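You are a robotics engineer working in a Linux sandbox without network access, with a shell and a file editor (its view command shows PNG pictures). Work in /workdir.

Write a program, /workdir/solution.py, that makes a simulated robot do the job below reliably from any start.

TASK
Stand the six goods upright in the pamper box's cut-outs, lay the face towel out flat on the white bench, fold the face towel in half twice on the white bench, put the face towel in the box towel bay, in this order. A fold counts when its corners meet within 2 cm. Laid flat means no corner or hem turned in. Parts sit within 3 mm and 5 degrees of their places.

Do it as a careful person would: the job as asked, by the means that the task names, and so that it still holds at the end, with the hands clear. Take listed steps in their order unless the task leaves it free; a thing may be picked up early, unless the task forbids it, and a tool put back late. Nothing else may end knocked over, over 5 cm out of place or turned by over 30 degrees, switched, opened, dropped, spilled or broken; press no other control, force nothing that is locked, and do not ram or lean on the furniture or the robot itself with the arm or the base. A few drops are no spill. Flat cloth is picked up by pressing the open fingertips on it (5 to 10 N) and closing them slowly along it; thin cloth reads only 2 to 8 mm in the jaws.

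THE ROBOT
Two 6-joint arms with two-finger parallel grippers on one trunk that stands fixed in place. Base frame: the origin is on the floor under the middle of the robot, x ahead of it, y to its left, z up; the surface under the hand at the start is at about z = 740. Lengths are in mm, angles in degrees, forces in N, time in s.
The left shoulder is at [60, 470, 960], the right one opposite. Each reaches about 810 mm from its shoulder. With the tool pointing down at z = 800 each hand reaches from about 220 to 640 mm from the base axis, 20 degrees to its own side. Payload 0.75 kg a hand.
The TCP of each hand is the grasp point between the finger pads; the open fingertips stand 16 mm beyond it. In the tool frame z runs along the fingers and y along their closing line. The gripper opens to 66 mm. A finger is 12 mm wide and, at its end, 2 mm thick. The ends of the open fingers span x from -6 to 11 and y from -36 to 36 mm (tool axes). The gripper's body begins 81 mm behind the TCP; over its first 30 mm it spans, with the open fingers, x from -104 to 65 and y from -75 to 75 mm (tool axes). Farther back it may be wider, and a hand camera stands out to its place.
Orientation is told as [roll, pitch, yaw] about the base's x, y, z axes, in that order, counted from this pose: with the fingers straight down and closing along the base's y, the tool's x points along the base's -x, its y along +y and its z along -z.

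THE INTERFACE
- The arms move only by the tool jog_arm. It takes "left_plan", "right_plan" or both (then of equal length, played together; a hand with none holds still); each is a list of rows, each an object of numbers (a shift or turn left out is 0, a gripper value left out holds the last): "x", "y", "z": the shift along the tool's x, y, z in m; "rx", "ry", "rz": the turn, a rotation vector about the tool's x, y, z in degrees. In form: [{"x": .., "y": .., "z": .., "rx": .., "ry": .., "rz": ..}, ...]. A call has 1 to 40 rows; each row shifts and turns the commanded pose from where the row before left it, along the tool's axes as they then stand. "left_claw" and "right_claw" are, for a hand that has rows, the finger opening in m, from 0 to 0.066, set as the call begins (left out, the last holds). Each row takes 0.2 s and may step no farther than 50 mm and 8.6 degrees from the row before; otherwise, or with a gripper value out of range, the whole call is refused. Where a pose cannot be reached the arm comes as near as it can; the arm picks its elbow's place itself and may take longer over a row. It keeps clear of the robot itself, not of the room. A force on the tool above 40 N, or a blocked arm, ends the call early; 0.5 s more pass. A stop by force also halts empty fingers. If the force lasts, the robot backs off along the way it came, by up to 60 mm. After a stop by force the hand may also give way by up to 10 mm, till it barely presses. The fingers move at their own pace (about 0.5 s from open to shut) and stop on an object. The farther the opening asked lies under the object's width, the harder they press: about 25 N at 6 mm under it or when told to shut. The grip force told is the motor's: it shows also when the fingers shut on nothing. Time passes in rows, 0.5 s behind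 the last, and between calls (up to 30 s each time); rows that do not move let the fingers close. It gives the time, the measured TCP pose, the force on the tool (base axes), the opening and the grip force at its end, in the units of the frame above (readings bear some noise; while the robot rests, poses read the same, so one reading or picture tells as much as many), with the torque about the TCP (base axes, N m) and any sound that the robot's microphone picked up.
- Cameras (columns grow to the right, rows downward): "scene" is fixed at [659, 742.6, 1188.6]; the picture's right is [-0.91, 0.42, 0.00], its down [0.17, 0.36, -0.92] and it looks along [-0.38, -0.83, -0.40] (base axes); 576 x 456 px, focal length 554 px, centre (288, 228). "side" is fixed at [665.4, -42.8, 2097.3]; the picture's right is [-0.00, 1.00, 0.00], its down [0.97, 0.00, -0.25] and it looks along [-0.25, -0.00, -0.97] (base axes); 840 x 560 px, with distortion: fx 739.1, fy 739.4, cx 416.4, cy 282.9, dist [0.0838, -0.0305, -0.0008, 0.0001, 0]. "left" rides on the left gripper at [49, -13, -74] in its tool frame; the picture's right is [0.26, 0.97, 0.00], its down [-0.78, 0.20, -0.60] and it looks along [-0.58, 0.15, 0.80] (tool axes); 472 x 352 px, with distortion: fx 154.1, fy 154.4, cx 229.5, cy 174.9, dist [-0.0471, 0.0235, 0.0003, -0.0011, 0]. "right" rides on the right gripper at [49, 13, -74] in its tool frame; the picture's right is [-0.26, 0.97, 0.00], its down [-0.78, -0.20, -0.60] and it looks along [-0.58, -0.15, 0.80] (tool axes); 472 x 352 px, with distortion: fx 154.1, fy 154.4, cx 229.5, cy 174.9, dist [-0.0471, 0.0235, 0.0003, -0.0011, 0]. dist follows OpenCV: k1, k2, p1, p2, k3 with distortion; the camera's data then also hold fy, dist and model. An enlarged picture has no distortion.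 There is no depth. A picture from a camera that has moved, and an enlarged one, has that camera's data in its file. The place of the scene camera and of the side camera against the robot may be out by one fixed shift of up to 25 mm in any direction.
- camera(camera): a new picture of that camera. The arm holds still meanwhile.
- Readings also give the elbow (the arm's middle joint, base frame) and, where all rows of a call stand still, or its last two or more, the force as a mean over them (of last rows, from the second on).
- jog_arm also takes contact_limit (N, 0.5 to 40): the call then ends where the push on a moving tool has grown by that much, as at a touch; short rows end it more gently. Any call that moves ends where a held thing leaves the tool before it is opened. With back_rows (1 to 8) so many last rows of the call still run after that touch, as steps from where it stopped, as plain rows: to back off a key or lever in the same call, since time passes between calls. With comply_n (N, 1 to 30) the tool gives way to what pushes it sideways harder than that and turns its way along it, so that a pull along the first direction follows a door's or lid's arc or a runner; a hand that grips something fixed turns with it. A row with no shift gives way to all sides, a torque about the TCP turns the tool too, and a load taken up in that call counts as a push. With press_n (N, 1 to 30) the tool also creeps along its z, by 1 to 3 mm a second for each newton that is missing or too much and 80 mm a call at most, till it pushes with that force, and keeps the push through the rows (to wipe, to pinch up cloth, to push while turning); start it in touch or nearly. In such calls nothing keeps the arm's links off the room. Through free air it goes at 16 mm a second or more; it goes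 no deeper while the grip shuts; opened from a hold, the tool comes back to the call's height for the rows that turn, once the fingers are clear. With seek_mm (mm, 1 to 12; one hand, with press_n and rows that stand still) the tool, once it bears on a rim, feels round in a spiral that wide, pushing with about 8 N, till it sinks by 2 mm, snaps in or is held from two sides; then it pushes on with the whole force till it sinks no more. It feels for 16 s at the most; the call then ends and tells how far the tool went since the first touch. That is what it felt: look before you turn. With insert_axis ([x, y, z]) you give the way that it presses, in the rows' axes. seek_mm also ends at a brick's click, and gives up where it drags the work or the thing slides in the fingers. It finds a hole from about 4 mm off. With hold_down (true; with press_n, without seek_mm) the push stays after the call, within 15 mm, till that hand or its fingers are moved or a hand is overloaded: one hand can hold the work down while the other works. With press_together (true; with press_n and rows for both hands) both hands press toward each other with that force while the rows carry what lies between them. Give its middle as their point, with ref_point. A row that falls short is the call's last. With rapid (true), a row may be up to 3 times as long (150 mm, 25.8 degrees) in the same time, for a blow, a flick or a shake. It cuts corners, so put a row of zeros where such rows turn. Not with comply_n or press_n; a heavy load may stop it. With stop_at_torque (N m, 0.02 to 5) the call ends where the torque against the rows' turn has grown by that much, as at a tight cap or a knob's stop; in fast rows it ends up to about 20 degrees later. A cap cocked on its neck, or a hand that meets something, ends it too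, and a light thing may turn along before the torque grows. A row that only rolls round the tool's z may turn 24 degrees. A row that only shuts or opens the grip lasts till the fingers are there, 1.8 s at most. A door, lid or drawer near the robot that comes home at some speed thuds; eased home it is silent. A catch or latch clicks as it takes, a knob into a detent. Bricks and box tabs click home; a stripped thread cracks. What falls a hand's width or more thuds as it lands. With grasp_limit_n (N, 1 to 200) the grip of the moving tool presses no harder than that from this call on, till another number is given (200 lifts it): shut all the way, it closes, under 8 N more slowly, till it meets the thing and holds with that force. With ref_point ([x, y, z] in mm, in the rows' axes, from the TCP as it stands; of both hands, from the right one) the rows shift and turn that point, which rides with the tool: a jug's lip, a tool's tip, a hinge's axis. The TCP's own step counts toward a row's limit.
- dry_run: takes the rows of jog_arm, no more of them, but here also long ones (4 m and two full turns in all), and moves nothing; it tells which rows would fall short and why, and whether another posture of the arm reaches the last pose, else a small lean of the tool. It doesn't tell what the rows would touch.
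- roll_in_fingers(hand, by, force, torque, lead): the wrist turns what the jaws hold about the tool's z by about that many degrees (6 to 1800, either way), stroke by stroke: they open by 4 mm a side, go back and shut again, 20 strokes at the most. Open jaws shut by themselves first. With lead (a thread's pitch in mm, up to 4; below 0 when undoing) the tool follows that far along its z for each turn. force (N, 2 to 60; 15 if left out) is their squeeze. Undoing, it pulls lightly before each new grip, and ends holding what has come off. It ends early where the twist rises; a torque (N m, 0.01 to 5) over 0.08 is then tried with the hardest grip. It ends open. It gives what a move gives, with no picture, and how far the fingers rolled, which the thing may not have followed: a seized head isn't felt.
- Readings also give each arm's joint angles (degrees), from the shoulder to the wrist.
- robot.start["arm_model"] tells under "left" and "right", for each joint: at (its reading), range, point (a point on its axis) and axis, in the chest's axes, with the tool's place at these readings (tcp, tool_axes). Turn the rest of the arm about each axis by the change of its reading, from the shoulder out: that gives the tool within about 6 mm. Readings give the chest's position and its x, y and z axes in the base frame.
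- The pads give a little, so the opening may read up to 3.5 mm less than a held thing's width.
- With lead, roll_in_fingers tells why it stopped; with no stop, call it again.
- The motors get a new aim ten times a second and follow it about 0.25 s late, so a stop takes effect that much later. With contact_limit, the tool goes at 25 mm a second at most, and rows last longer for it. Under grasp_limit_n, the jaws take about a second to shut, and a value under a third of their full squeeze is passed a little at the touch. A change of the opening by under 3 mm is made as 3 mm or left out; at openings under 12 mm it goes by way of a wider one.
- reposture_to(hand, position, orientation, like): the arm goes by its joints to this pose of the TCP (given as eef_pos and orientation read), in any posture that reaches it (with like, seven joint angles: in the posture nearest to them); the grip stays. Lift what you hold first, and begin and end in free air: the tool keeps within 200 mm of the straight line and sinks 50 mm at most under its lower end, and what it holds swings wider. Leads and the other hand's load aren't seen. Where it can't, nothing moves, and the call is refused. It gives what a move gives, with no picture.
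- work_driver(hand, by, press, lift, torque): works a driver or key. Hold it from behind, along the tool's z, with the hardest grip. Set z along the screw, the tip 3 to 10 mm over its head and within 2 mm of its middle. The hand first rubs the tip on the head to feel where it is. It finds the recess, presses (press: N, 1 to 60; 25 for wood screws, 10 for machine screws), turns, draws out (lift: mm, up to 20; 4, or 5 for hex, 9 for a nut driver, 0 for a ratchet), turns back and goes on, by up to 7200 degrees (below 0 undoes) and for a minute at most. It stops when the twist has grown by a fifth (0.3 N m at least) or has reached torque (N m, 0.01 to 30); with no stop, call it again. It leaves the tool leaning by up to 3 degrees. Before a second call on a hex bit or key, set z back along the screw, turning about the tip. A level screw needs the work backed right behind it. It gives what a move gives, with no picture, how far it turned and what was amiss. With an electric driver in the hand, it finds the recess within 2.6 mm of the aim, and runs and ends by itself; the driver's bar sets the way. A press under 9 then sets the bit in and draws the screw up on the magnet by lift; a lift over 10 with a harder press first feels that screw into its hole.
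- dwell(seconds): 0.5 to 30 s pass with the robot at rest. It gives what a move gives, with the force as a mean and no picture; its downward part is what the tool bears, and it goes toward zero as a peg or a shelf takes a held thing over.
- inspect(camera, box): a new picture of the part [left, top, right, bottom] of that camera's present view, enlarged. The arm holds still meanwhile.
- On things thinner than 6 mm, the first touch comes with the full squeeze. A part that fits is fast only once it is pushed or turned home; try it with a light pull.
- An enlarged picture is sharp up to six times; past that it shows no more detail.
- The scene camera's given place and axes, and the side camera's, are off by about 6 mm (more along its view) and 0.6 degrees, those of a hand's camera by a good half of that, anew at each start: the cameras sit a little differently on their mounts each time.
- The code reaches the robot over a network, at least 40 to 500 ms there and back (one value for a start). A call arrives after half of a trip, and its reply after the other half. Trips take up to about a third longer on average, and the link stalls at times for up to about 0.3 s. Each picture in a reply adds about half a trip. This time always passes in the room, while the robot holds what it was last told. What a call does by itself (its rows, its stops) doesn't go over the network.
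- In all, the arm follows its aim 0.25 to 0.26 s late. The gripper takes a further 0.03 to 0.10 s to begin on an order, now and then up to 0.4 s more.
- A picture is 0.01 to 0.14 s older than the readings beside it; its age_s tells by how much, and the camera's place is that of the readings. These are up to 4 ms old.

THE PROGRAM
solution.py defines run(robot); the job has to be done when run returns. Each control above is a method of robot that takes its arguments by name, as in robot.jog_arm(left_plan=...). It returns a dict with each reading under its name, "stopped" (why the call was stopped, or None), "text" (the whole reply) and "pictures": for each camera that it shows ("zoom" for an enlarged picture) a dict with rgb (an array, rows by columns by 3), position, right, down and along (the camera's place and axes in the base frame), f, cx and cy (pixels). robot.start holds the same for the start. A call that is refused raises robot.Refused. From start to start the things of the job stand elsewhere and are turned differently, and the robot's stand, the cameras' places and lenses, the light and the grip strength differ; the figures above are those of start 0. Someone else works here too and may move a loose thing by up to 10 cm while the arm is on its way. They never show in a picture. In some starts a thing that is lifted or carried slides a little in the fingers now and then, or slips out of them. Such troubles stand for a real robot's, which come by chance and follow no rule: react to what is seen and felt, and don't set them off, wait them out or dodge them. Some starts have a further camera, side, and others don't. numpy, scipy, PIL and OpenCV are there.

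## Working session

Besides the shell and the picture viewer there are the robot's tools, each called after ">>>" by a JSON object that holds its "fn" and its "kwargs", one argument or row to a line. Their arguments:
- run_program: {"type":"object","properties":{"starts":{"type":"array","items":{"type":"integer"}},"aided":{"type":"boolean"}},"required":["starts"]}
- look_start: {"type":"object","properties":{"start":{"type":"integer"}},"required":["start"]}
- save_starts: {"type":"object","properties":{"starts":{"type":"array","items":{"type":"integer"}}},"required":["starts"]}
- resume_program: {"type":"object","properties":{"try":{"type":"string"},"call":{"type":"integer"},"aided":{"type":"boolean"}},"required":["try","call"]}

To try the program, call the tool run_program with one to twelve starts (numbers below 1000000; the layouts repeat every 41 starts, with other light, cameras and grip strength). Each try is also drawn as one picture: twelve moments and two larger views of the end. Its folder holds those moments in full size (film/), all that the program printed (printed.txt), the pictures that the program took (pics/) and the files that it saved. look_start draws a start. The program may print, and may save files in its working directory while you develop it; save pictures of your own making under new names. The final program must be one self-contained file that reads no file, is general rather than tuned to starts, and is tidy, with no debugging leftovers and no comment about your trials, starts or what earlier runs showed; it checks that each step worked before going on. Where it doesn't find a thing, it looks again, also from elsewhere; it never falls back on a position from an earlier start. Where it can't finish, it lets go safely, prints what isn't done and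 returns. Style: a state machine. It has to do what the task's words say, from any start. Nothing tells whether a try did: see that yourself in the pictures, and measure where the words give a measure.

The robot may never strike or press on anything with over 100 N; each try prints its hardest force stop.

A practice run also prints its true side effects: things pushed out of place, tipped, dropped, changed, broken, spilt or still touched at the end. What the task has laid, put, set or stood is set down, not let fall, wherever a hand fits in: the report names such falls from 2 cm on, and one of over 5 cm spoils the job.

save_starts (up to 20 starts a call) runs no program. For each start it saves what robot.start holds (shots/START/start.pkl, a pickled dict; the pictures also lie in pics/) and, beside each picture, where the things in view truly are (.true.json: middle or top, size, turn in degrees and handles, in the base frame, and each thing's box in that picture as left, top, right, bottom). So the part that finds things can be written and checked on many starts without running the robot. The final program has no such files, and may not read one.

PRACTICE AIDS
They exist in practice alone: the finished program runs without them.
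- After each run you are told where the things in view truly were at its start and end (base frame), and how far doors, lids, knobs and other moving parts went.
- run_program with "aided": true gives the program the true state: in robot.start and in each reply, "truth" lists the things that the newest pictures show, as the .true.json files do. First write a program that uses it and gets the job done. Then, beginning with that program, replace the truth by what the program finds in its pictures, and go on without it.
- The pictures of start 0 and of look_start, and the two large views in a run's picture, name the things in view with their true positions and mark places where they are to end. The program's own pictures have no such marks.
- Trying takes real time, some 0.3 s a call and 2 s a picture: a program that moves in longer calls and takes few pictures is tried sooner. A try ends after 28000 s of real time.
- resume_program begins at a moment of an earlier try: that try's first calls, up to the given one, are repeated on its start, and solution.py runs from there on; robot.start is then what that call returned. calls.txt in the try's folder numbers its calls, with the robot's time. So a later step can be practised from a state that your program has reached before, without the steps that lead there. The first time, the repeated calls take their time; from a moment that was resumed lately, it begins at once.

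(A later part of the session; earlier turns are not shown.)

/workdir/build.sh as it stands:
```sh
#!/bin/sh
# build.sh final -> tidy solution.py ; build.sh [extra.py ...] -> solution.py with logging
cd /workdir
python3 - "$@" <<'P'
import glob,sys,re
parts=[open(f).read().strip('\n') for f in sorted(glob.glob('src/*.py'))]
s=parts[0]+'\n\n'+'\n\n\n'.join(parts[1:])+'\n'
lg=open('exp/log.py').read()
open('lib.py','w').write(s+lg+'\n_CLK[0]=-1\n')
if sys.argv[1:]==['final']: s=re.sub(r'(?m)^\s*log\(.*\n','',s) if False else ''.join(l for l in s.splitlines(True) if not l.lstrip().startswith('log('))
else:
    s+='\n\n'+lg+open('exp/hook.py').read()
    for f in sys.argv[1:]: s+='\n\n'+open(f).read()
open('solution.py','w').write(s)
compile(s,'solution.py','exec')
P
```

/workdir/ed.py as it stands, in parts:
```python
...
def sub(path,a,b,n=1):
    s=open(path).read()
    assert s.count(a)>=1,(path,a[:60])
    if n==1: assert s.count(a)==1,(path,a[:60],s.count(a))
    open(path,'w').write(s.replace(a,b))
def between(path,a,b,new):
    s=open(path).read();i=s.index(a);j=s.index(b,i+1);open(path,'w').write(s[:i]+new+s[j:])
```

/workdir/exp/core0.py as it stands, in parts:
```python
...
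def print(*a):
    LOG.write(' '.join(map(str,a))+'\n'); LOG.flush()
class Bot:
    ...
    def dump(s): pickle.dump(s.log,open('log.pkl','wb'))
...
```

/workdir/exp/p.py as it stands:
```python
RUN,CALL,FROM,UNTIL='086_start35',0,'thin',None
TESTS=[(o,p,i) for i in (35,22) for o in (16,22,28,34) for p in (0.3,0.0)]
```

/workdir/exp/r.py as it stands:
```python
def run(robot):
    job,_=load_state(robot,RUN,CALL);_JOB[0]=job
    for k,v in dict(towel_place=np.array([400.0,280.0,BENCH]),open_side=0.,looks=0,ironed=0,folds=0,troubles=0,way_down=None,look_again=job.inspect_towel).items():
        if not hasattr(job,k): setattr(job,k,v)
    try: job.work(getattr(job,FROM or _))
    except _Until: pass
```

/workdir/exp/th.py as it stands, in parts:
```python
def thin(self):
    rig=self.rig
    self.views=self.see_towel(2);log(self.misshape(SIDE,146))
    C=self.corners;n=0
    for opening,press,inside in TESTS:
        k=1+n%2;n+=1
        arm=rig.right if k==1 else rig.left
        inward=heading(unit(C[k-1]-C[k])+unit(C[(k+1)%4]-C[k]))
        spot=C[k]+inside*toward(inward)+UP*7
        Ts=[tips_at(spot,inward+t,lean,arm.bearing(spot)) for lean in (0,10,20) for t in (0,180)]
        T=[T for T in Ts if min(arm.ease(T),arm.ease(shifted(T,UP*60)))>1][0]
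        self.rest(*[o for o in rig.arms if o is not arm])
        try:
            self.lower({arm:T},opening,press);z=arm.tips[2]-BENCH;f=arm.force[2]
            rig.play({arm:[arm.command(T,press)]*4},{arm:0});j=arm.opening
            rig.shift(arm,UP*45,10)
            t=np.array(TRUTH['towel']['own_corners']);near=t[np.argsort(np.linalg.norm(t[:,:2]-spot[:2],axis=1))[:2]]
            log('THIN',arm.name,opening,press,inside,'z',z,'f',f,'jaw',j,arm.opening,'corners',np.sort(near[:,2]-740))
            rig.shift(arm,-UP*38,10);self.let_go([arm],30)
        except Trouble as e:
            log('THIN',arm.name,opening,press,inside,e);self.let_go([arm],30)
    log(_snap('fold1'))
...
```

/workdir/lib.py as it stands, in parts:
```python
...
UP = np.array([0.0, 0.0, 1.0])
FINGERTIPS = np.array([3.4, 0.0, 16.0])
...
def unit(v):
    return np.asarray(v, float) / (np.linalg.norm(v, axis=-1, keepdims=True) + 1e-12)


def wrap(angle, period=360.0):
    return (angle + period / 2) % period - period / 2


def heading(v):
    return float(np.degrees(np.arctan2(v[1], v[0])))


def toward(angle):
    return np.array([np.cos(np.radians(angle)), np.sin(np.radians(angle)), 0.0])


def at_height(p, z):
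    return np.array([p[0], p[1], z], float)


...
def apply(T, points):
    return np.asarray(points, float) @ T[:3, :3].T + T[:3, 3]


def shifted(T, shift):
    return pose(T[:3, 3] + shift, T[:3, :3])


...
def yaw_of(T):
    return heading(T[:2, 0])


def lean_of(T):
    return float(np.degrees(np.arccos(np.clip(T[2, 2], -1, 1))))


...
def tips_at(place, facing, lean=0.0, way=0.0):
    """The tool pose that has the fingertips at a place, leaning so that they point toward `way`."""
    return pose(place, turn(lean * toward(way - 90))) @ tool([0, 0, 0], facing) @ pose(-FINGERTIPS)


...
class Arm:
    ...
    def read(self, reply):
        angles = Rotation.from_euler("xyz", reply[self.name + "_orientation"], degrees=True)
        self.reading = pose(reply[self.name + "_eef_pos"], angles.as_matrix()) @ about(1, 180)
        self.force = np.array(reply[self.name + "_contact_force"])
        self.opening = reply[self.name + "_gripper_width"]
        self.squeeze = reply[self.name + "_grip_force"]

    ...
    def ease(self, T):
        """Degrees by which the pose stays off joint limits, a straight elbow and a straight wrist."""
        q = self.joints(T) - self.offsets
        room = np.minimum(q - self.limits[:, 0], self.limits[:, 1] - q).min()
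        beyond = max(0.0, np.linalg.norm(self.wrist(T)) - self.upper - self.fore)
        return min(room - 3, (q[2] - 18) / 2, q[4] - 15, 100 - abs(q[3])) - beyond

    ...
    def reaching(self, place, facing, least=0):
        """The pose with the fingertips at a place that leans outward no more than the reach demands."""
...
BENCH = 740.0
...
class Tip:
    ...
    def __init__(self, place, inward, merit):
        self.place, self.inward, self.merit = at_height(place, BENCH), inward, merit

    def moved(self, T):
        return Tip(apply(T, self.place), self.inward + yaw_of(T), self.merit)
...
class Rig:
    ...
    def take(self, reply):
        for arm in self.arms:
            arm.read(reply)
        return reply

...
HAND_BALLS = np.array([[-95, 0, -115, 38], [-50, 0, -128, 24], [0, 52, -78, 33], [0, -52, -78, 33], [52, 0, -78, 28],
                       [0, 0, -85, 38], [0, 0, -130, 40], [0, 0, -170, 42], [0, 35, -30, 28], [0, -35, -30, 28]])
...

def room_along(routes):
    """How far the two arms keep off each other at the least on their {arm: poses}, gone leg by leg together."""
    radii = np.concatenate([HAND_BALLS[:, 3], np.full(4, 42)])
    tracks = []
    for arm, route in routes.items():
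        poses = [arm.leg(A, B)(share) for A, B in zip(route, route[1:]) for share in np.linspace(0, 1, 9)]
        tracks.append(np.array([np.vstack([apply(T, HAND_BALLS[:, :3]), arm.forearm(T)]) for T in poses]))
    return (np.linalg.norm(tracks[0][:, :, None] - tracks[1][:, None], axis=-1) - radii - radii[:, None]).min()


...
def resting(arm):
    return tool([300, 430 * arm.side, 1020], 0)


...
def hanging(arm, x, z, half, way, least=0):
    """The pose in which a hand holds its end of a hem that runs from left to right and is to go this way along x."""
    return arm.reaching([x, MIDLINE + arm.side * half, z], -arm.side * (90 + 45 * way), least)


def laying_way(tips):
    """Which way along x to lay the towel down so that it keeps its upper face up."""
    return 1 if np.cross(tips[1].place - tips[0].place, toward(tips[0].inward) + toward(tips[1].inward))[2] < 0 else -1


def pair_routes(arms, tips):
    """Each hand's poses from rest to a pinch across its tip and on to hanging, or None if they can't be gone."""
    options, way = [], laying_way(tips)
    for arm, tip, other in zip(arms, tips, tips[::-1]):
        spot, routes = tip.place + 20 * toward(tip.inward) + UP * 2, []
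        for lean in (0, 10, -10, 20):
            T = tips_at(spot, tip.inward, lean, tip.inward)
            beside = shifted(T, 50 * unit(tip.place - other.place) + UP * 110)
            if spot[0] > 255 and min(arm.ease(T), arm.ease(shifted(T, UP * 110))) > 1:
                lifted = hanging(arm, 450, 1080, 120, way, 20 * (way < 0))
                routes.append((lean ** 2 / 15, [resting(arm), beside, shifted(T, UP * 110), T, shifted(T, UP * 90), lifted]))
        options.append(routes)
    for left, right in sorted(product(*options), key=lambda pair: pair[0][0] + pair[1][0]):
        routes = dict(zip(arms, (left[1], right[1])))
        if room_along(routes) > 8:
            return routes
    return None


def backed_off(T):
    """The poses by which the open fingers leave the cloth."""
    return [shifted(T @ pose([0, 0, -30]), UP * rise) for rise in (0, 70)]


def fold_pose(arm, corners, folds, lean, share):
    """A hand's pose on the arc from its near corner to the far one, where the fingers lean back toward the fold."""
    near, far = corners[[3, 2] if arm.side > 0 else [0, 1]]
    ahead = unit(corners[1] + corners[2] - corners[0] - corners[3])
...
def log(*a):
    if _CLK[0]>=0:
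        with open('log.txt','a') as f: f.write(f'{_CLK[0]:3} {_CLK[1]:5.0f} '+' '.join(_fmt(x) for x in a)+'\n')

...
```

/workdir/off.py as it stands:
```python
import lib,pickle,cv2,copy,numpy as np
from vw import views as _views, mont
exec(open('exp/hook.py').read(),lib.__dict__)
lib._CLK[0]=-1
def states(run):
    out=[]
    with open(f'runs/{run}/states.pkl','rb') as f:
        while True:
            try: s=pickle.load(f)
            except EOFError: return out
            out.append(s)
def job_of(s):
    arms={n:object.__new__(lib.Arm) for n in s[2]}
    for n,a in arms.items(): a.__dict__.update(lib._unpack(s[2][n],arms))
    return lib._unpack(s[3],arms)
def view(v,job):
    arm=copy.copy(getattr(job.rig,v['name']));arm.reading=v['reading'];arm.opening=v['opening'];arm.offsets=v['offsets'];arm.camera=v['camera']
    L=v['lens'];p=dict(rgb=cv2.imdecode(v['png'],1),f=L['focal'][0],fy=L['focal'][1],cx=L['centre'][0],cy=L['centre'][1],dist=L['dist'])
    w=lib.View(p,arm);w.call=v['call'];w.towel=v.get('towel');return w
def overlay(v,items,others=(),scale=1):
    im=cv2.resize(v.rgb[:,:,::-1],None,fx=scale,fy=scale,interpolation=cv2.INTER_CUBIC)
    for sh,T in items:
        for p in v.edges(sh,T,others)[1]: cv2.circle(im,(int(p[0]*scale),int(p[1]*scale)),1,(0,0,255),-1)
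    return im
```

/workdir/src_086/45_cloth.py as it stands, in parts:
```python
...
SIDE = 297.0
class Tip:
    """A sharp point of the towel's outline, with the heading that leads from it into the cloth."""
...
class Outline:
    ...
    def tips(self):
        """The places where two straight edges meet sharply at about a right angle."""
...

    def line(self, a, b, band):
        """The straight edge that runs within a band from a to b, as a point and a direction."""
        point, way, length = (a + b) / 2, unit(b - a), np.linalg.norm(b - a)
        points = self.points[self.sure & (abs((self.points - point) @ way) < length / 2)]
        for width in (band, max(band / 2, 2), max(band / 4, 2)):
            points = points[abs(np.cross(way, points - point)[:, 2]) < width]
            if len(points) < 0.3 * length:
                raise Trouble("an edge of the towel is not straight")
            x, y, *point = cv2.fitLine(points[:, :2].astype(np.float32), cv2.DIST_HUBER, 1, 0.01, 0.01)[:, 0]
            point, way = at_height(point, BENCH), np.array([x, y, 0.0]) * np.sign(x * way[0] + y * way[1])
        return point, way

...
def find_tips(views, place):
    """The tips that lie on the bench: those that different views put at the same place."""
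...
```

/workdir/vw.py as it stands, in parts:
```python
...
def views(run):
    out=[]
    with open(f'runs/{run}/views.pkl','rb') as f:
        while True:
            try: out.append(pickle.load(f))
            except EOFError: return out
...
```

```bash
cd /workdir && sed -i "s/',0,'thin'/',303,'thin'/" exp/p.py && ./build.sh exp/r.py exp/th.py exp/p.py
```

```text
(no output)
```

>>> {"fn": "resume_program", "kwargs": {
  "try": "086_start35",
  "call": 303,
  "aided": true
}}

```text
start 35: the program ran to its end; ended at 1049 s after 169 calls; force stops 0; side effects: none; picture: runs/088_start35/film.png
truly, at the start (base frame, mm): pamper box middle [564.0, -75.0, 760.0], turned 72.0 degrees; lip balm middle [530.0, -328.0, 773.0], turned -149.0 degrees; guest soap middle [311.0, -383.0, 764.0], turned -104.0 degrees; salts tube middle [620.0, -315.0, 784.0], turned 20.0 degrees; butter tin middle [251.0, -259.0, 761.0], turned -65.0 degrees; bath oil bottle middle [301.0, -454.0, 781.0], turned 140.0 degrees; beeswax candle middle [386.0, -380.0, 764.0], turned -92.0 degrees; face towel middle [411.0, 222.0, 761.0], its own corners [[479.0, 240.0, 766.0], [436.0, 166.0, 743.0], [495.0, 201.0, 743.0], [310.0, 324.0, 743.0]], 26% lying open; white bench top [540.0, 10.0, 740.0], turned -90.0 degrees; box towel bay top [626.0, -95.0, 744.0], turned 72.0 degrees
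truly, at the end (base frame, mm): pamper box middle [436.0, -406.0, 760.0], turned 70.0 degrees; lip balm middle [352.0, -446.0, 787.0], turned -131.0 degrees; guest soap middle [374.0, -386.0, 778.0], turned 70.0 degrees; salts tube middle [397.0, -324.0, 798.0], turned 45.0 degrees; butter tin middle [296.0, -421.0, 775.0], turned -92.0 degrees; bath oil bottle middle [316.0, -362.0, 795.0], turned -20.0 degrees; beeswax candle middle [338.0, -306.0, 778.0], turned -171.0 degrees; face towel middle [497.0, 33.0, 747.0], its own corners [[557.0, 183.0, 757.0], [571.0, -107.0, 749.0], [576.0, -112.0, 744.0], [567.0, 182.0, 743.0]], 51% lying open; white bench top [540.0, 10.0, 740.0], turned -90.0 degrees; box towel bay top [497.0, -428.0, 744.0], turned 70.0 degrees
```

```bash
cd /workdir && grep -h 'THIN\|TROUBLE' $(ls -d runs/088*)/log.txt | cut -c1-150
```

```text
317   615 THIN right 16 0.30 35 z 6.97 f 8.40 jaw 0.00 0.00 corners [4.0 9.0]
327   641 THIN left 16 0.00 35 z 8.00 f 3.80 jaw 0.00 0.00 corners [3.0 17.0]
337   668 THIN right 22 0.30 35 z 7.77 f 8.60 jaw 0.00 0.00 corners [4.0 9.0]
347   699 THIN left 22 0.00 35 z 7.71 f 5.00 jaw 4.60 4.60 corners [3.0 64.0]
357   734 THIN right 28 0.30 35 z 7.52 f 9.00 jaw 0.00 0.00 corners [5.0 9.0]
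367   765 THIN left 28 0.00 35 z 7.49 f 3.80 jaw 8.70 5.70 corners [3.0 63.0]
377   795 THIN right 34 0.30 35 stopped in row 4 (right hand): the held thing left the tool; the commanded pose is now the measured one
386   824 THIN left 34 0.00 35 z 7.40 f 3.30 jaw 5.70 5.70 corners [3.0 74.0]
396   854 THIN right 16 0.30 22 z 4.24 f 7.90 jaw 0.00 0.00 corners [5.0 9.0]
406   881 THIN left 16 0.00 22 z 7.60 f 3.60 jaw 3.40 3.40 corners [3.0 75.0]
416   907 THIN right 22 0.30 22 z 5.02 f 6.80 jaw 2.30 2.30 corners [5.0 30.0]
426   938 THIN left 22 0.00 22 z 6.11 f 4.00 jaw 4.20 4.20 corners [3.0 65.0]
436   964 THIN right 28 0.30 22 z 5.30 f 5.70 jaw 1.90 1.90 corners [5.0 27.0]
446   990 THIN left 28 0.00 22 z 6.11 f 5.30 jaw 3.40 3.40 corners [3.0 60.0]
456  1016 THIN right 34 0.30 22 z 5.80 f 6.30 jaw 2.70 2.70 corners [4.0 43.0]
466  1042 THIN left 34 0.00 22 z 7.70 f 4.00 jaw 3.00 3.00 corners [3.0 50.0]
```

```bash
cd /workdir && python3 - <<'E'
from ed import sub,between
sub('src/45_cloth.py','''    def line(self, a, b, band):''','''    def hem_end(self, tip, side):
        """Where the straight edge ends that leaves a tip anticlockwise (side 1) or clockwise (-1), as a tip."""
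        nearest = np.linalg.norm(self.points - tip.place, axis=1).argmin()
        run = np.roll(self.points, -nearest, 0)[::side][:int(SIDE) + 20] - tip.place
        bows = np.tril(abs(unit(run) @ np.cross(UP, run).T))[:, 15:].max(1)
        end = run[np.argmax(np.append(bows, 99) > 8) - 10]
        return Tip(tip.place + end, heading(end) + 135 * side, 0.4 * min(np.linalg.norm(end) / 170, 1))

    def line(self, a, b, band):''')
E
./build.sh; cat vw.py | head -20; cat > tipdata.py <<'E'
import off,lib,glob,pickle,re,sys,numpy as np
from vw import views
from multiprocessing import Pool
def one(d):
    r=d[5:];out=[]
    try: S=off.states(r);V=views(r)
    except Exception as e: return out
    L=open(d+'/log.txt').read().splitlines()
    for s in S:
        if s[1]!='choose_tips': continue
        j=off.job_of(s);t=[l for l in L if l.split()[2]=='towel' and int(l.split()[0])<=s[0]][-1];n=int(t.split()[-1])
        vs=[v for v in V if v['call']<=s[0]][-n:];W=[off.view(v,j) for v in vs]
        try: tips=lib.find_tips(W,j.outline.middle)
        except Exception: continue
        prev=[x[1] for x in S if x[0]<s[0] and x[1] not in('inspect_towel','recover')][-1]
        out.append(dict(run=r,call=s[0],prev=prev,outline=j.outline,tips=tips,truth=vs[-1]['towel'],front=j.front,calls=[v['call'] for v in vs]))
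    return out
import multiprocessing as mp
D=sum(map(one,sorted(sum([glob.glob(f'runs/{a}*') for a in sys.argv[1:]],[]))),[])
pickle.dump(D,open('dbg/tips.pkl','wb'));print(len(D))
E
nproc; time python3 - 085 086 087 < tipdata.py
```

```text
import pickle,sys,cv2,numpy as np,re
def views(run):
    out=[]
    with open(f'runs/{run}/views.pkl','rb') as f:
        while True:
            try: out.append(pickle.load(f))
            except EOFError: return out
def call_of(run,tag):
    return [int(l.split()[0]) for l in open(f'runs/{run}/log.txt') if tag in l]
def img(v): return cv2.imdecode(v['png'],1)[:,:,::-1]
def mont(ims,n,path='dbg/a.png'):
    h,w=ims[0].shape[:2];ims=[cv2.resize(i,(w,h)) for i in ims];ims+=[np.zeros_like(ims[0])]*(-len(ims)%n)
    cv2.imwrite(path,np.vstack([np.hstack(ims[i:i+n]) for i in range(0,len(ims),n)]))
if __name__=='__main__':
    ims=[]
    for r in sys.argv[2:]:
        c=call_of(r,sys.argv[1])
        if not c: continue
        v=[v for v in views(r) if v['call']<=c[-1]][-1];i=img(v).copy();print(i.shape);i=cv2.resize(i,(560,418));cv2.putText(i,r,(5,20),0,.6,(0,0,255),2);ims.append(i)
    mont(ims,3)
2
327
real	2m26.564s
user	4m36.582s
sys	0m4.773s
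```

```bash
cd /workdir && cat > tipdraw.py <<'E'
import lib,pickle,numpy as np,cv2,sys
from lib import *
D=pickle.load(open('dbg/tips.pkl','rb'))
sel=[d for d in D if d['prev'] in sys.argv[1].split(',')]
print(len(sel))
rs=np.random.RandomState(int(sys.argv[2]));ims=[]
for i in sorted(rs.permutation(len(sel))[:40]):
    d=sel[i];o=d['outline'];im=np.full((200,200,3),255,np.uint8)
    def P(p): return tuple(int(v) for v in (100+(o.middle[1]-p[1])*.42,100+(o.middle[0]-p[0])*.42))
    cv2.fillPoly(im,[np.array([P(p) for p in o.points[::4]])],(200,200,150))
    C=np.array(d['truth']['own_corners'])
    for k,c in enumerate(C): cv2.putText(im,str(k),(P(c)[0]-4,P(c)[1]+4),0,.4,(0,0,0) if c[2]<752 else (255,0,255),1)
    for t in d['tips']:
        cv2.circle(im,P(t.place),int(1+12*t.merit),(0,0,255),1)
        if t.merit>.3:
            for s in (1,-1):
                e=o.hem_end(t,s)
                if np.linalg.norm(e.place-t.place)>110: cv2.line(im,P(t.place),P(e.place),(0,160,0),2);cv2.line(im,P(e.place),P(e.place+30*toward(e.inward)),(255,0,0),1)
    cv2.putText(im,d['run'].replace('_start','s')+f"@{d['call']} {d['truth']['lies_open']}",(2,10),0,.38,(0,0,0),1);ims.append(im)
while len(ims)%8: ims.append(ims[0]*0)
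cv2.imwrite('dbg/a.png',np.vstack([np.hstack(ims[i:i+8]) for i in range(0,len(ims),8)]))
E
python3 - spread 1 < tipdraw.py
```

```text
55
```

View /workdir/dbg/a.png

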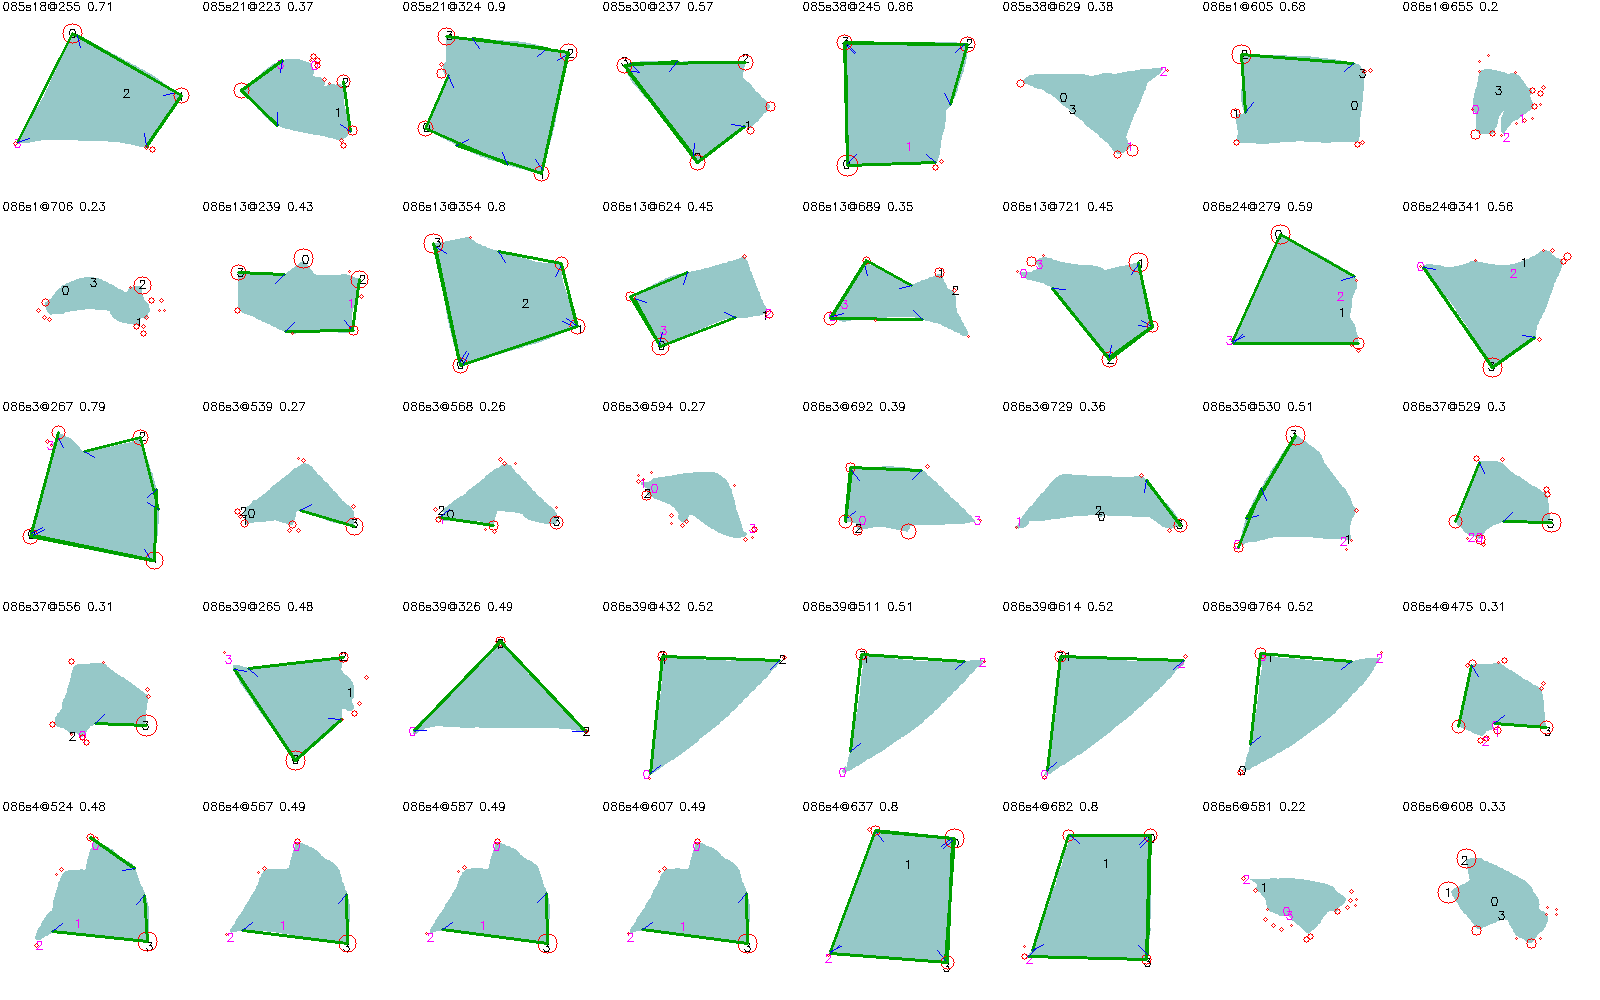

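```bash
cd /workdir && grep -B6 'TROUBLE a pose is out' runs/086_start{2,4}/log.txt | grep -v ' tips ' | cut -c1-200 | head -24; grep -h -o 'row [0-9]*[^.]*out of reach[^.]*' runs/086_start{2,4}/replies.txt | head; grep -h 'out of reach' runs/086_start{2,4}/replies.txt | cut -c1-300 | head -5; cat > reach.py <<'E'
import off,lib,numpy as np,time
from lib import *
j=off.job_of(off.states('086_start39')[-5]);arms=j.rig.arms
t0=time.time();n=0
for L in (297,150):
  for body in (1,-1):
    rows=[]
    for x in range(540,299,-40):
        s=''
        for th in (90,60,30,0,-30,-60,-90):
            for y in range(220,-141,-40):
                u=toward(90+th);m=np.array([x,y,BENCH]);n+=1
                a=Tip(m+u*L/2,heading(-u)+45*body,1);b=Tip(m-u*L/2,heading(u)-45*body,1)
                s+='#' if pair_routes(arms,(a,b)) else '.'
            s+=' '
        print(L,body,x,s)
print((time.time()-t0)/n)
E
python3 - < reach.py
```

```text
runs/086_start2/log.txt-453   961 down ('left', '[-0.89 -0.96 0.51]', '[-18.0 15.5 10.0]') ('right', '[3.22 1.0 7.1]', '[-1.2 -2.1 14.6]')
runs/086_start2/log.txt-453   961 jaws 
runs/086_start2/log.txt-454   964 jaws [2.3 9.5] [1.14 -1.4 0.25] [3.87 3.83 5.82] 
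runs/086_start2/log.txt-454   964 pinched [[2.3 22.2] [9.5 22.3]] | T [[349 31 756] [335 22 775] [347 3 793] [358 33 762]] open 0.19 top 793.0
runs/086_start2/log.txt-457   973 hang 120 [3.69 184.56 0.66] [2.3 8.5] | T [[666 1 784] [625 -63 971] [616 -36 1070] [624 108 946]] open 0.18 top 1070.0
runs/086_start2/log.txt-458   979 lying -1 [295.94 117.9 758.75] [296.54 -79.41 760.32]
runs/086_start2/log.txt:459   981 TROUBLE a pose is out of reach
--
runs/086_start4/log.txt-537  1233 == inspect_towel 
runs/086_start4/log.txt-547  1257 towel [353.81 129.71 740.0] 0.47 1.00 4
runs/086_start4/log.txt-547  1257 == choose_tips 
runs/086_start4/log.txt-547  1257 pair [493.27 136.4 740.0] [248.68 19.82 740.0] True
runs/086_start4/log.txt-547  1257 == spread 
runs/086_start4/log.txt:552  1277 TROUBLE a pose is out of reach
--
runs/086_start4/log.txt-556  1284 == inspect_towel 
runs/086_start4/log.txt-567  1315 towel [353.68 129.76 740.0] 0.47 1.00 4
runs/086_start4/log.txt-567  1315 == choose_tips 
runs/086_start4/log.txt-567  1315 pair [493.22 135.88 740.0] [250.09 17.11 740.0] True
runs/086_start4/log.txt-567  1315 == spread 
runs/086_start4/log.txt:572  1335 TROUBLE a pose is out of reach
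--
runs/086_start4/log.txt-576  1342 == inspect_towel 
runs/086_start4/log.txt-587  1373 towel [353.67 129.71 740.0] 0.47 1.00 4
left hand out of reach, approached as far as the arm can: row 1 (row 1: the arm can't take that pose from this posture; short by 0.0 mm and 4.0 degrees)
right hand out of reach, approached as far as the arm can: row 1 (row 1: the arm would meet the robot's body; short by 8.0 mm and 0.0 degrees)
right hand out of reach, approached as far as the arm can: row 1 (row 1: the arm would meet the robot's body; short by 5.0 mm and 0.0 degrees)
right hand out of reach, approached as far as the arm can: row 1 (row 1: the arm would meet the robot's body; short by 8.0 mm and 0.0 degrees)
297 1 540 .......... .......... ........#. ....####.. ...#...... .......... .......... 
297 1 500 .......... .......... ......#### ...####### ..####.... .......... .......... 
297 1 460 .......... .......... ....###### ..######## .#######.. .......... .......... 
297 1 420 .......... .......### ...####### .######### .########. ..###..... .......... 
297 1 380 .......... ......#### ..######## ########## ########## ..####.... .......... 
297 1 340 .......... .......... .######### ########## ########## .......... .......... 
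297 1 300 .......... .......... .......... ########## .......... .......... .......... 
297 -1 540 .......... .......... .......##. .....##... ...##..... .......... .......... 
297 -1 500 .......... ........## ......#### ....####.. ..####.... ..##...... .......... 
297 -1 460 .......... .......### .....##### ...######. .######... ..###..... .......... 
297 -1 420 ........#. .....##### ....###### ..######## .#######.. .######... .......... 
297 -1 380 .......... .....##### ...####### .######### #########. .######... .......... 
297 -1 340 .......... .......... ..######## .######### ########## .......... .......... 
297 -1 300 .......... .......... .......... ########## .......... .......... .......... 
150 1 540 .......... .......... .......... .......... .......... .......... .......... 
150 1 500 .......... .......... .......... .......... .......... .......... .......... 
150 1 460 .......... .......... .......... .......... .......... .......... .......... 
150 1 420 .......... .......... .......... .......... .......... .......... .......... 
150 1 380 .......... .......... .......... .......... .......... .......... .......... 
150 1 340 .......... .......... .......... .......... .......... .......... .......... 
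150 1 300 .......... .......... .......... .......... .......... .......... .......... 
150 -1 540 .......... .......... .......... .......... .......... .......... .......... 
150 -1 500 .......... .......... .......... .......... .......... .......... .......... 
150 -1 460 .......... .......... .......... .......... .......... .......... .......... 
150 -1 420 .......... .......... .......... .......... .......... .......... .......... 
150 -1 380 .......... .......... .......... .......... .......... .......... .......... 
150 -1 340 .......... .......... .......... .......... .......... .......... .......... 
150 -1 300 .......... .......... .......... .......... .......... .......... .......... 
0.030970482193693822
```

```bash
cd /workdir && python3 - <<'E'
import off,lib,numpy as np,glob
from lib import *
def body(T):
    c=apply(T,HAND_BALLS[:,:3]);return (np.hypot(np.maximum(c[:,0]-165,0),np.maximum(c[:,2]-833,0))-HAND_BALLS[:,3]).min()
rows=[]
for d in sorted(glob.glob('runs/08[56]*')+glob.glob('runs/069*')):
    try: S=off.states(d[5:])
    except Exception: continue
    L=open(d+'/log.txt').read()
    for s,n in zip(S,S[1:]):
        if s[1]=='spread':
            j=off.job_of(s)
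            for a,r in j.routes.items(): rows.append((round(body(r[3])),d[5:],s[0],a.name,apply(r[3],FINGERTIPS).round()[:2],round(wrap(yaw_of(r[3])+180)),round(180-lean_of(r[3])),n[1]))
for r in sorted(rows,key=first)[:12]: print(*r)
E
grep -h 'out of reach' runs/0[678]*/replies.txt | sed 's/.*(row [0-9]*: //; s/;.*//' | sort | uniq -c; grep -n -B3 -A3 'out of reach' runs/086_start2/replies.txt | cut -c1-250 | head -20
```

```text
5 069_start29 366 right [274.  17.] 15 20 inspect_towel
9 086_start4 547 right [265.  32.] 37 20 recover
10 085_start21 562 left [266. -56.] -12 10 inspect_towel
10 086_start35 577 left [265.  -2.] -45 20 inspect_towel
10 086_start4 587 right [266.  29.] 36 20 recover
10 086_start6 581 left [267.  74.] -1 10 inspect_towel
11 086_start4 567 right [266.  29.] 37 20 recover
13 085_start38 217 left [264. 118.] -26 10 inspect_towel
13 086_start1 550 left [264. -29.] -71 10 recover
17 069_start24 306 left [259.   9.] -61 0 inspect_towel
17 085_start29 487 left [266.  30.] -60 10 inspect_towel
17 086_start35 233 left [267. 129.] -28 10 inspect_towel
      1 joint 6 at its end (1 is at the shoulder)
      1 the arm can't take that pose from this posture
      1 the arm would meet the other arm
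      5 the arm would meet the robot's body
7042-left_grip_force: 0.1
7043-left_joint angles: [56.4, 30.8, 0.0, 104.5, 1.0, 43.2, 5.4]
7044-left_elbow: [173.0, 299.0, 1187.0]
7045:left hand out of reach, approached as far as the arm can: row 1 (row 1: the arm can't take that pose from this posture; short by 0.0 mm and 4.0 degrees)
7046-right_eef_pos: [291.3, -68.6, 777.0]
7047-right_orientation: [0.7, -3.8, 47.5]
7048-right_contact_force: [-1.5, -1.5, 1.1]
```

```bash
cd /workdir && python3 - <<'E'
from ed import sub,between
between('src/45_cloth.py','    def hem_end(self','    def line(self','''    def hem_end(self, tip, side):
        """Where the straight edge ends that leaves a tip anticlockwise (side 1) or clockwise (-1), as a tip."""
        nearest = np.linalg.norm(self.points - tip.place, axis=1).argmin()
        run = np.roll(self.points, -nearest, 0)[::side] - tip.place
        bend = 1 + (unit(np.roll(run, 14, 0) - run) * unit(np.roll(run, -14, 0) - run)).sum(1)
        bow = np.tril(abs(unit(run) @ np.cross(UP, run).T)).max(1)
        k = 25 + np.argmax(((bend > 0.1) & (bend == maximum_filter1d(bend, 25)) | (bow > 22))[25:])
        back, on = unit(np.take(run, [k - 25, k + 25], 0, mode="wrap") - run[k])
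        inward = heading(back) - side * min(np.degrees(np.arccos(back @ on)) / 2, 45)
        if abs(np.linalg.norm(run[k]) - SIDE) < 25:
            return Tip(tip.place + run[k], inward, 1.0)
        return Tip(tip.place + run[k - 10], inward, 0.4)

''')
sub('src/60_plan.py','def room_along(','''def off_body(T):
    """How far the hand keeps off the robot's own base."""
    x, _, z = apply(T, HAND_BALLS[:, :3]).T
    return (np.hypot(np.maximum(x - 165, 0), np.maximum(z - 833, 0)) - HAND_BALLS[:, 3]).min()


def room_along(''')
between('src/80_towel.py','def pair_routes(','def backed_off(','''def pair_routes(arms, tips):
    """Each hand's poses from rest to a pinch across its tip and on to hanging, or None if they can't be gone."""
    options, way = [], laying_way(tips)
    half = np.clip(np.linalg.norm(tips[0].spot - tips[1].spot) / 2, 100, 126)
    for arm, tip, other in zip(arms, tips, tips[::-1]):
        routes, lifted = [], hanging(arm, 450, 1080, half, way, 20 * (way < 0))
        for lean in (0, 10, -10, 20, 30):
            T = tips_at(tip.spot, tip.inward, lean, tip.inward)
            beside = shifted(T, 50 * unit(tip.place - other.place) + UP * 110)
            if off_body(T) > 15 and min(arm.ease(T), arm.ease(shifted(T, UP * 110))) > 1:
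                routes.append((lean ** 2, [resting(arm), beside, shifted(T, UP * 110), T, shifted(T, UP * 90), lifted]))
        options.append(routes)
    for left, right in sorted(product(*options), key=lambda pair: pair[0][0] + pair[1][0]):
        routes = dict(zip(arms, (left[1], right[1])))
        if room_along(routes) > 8:
            return routes
    return None


def trailing(arm):
    """The poses by which a hand trails the hanging towel out across the bench, away from its own side."""
    begin, end = np.array([470, 45 + 245 * arm.side, 0]), np.array([400, 15 - 145 * arm.side, 0])
    course = [(0, 1185), (0.1, 1135), (0.3, 1040), (0.6, 900), (0.87, 785), (1, 756)]
    return [arm.reaching(begin + share * (end - begin) + UP * z, heading(end - begin)) for share, z in course]


''')
sub('src/45_cloth.py','''        self.place, self.inward, self.merit = at_height(place, BENCH), inward, merit
''','''        self.place, self.inward, self.merit = at_height(place, BENCH), inward, merit
        self.spot = self.place + 22 * toward(inward) + UP * 3
''')
E
./build.sh; python3 - spread 1 < tipdraw.py; python3 - <<'E'
import off,lib,numpy as np
from lib import *
j=off.job_of(off.states('086_start39')[-5]);arms=j.rig.arms
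for way in (1,-1): print([(h,round(room_along({a:[hanging(a,450,1080,h,way,20*(way<0)),hanging(a,665 if way<0 else 255,1050,h,way),hanging(a,300 if way<0 else 580,752,h,way)] for a in arms}))) for h in (80,90,100,110,120)])
for body in (1,-1):
  for L in (160,180,200,220):
    s=''
    for th in (30,0,-30):
        for x in range(300,501,40):
            u=toward(90+th);m=np.array([x,20,BENCH])
            a=Tip(m+u*L/2,heading(-u)+45*body,1);b=Tip(m-u*L/2,heading(u)-45*body,1)
            s+='#' if pair_routes(arms,(a,b)) else '.'
        s+=' '
    print(L,body,s)
for a in arms: print([round(a.ease(T)) for T in trailing(a)],[round(180-lean_of(T)) for T in trailing(a)])
E
```

```text
55
[(80, -55), (90, -35), (100, -15), (110, 5), (120, 25)]
[(80, -55), (90, -35), (100, -15), (110, 5), (120, 25)]
160 1 .##### .....# .##### 
180 1 .##### ....## .##### 
200 1 ###### ###### ###### 
220 1 ###### ###### ###### 
160 -1 #####. #####. ###... 
180 -1 .####. #####. .##### 
200 -1 .####. #####. .##### 
220 -1 .####. ###### .##### 
[6, 4, 9, 4, 9, 6] [15, 5, 0, 0, 20, 35]
[7, 9, 6, 9, 8, 3] [25, 20, 10, 15, 30, 45]
```

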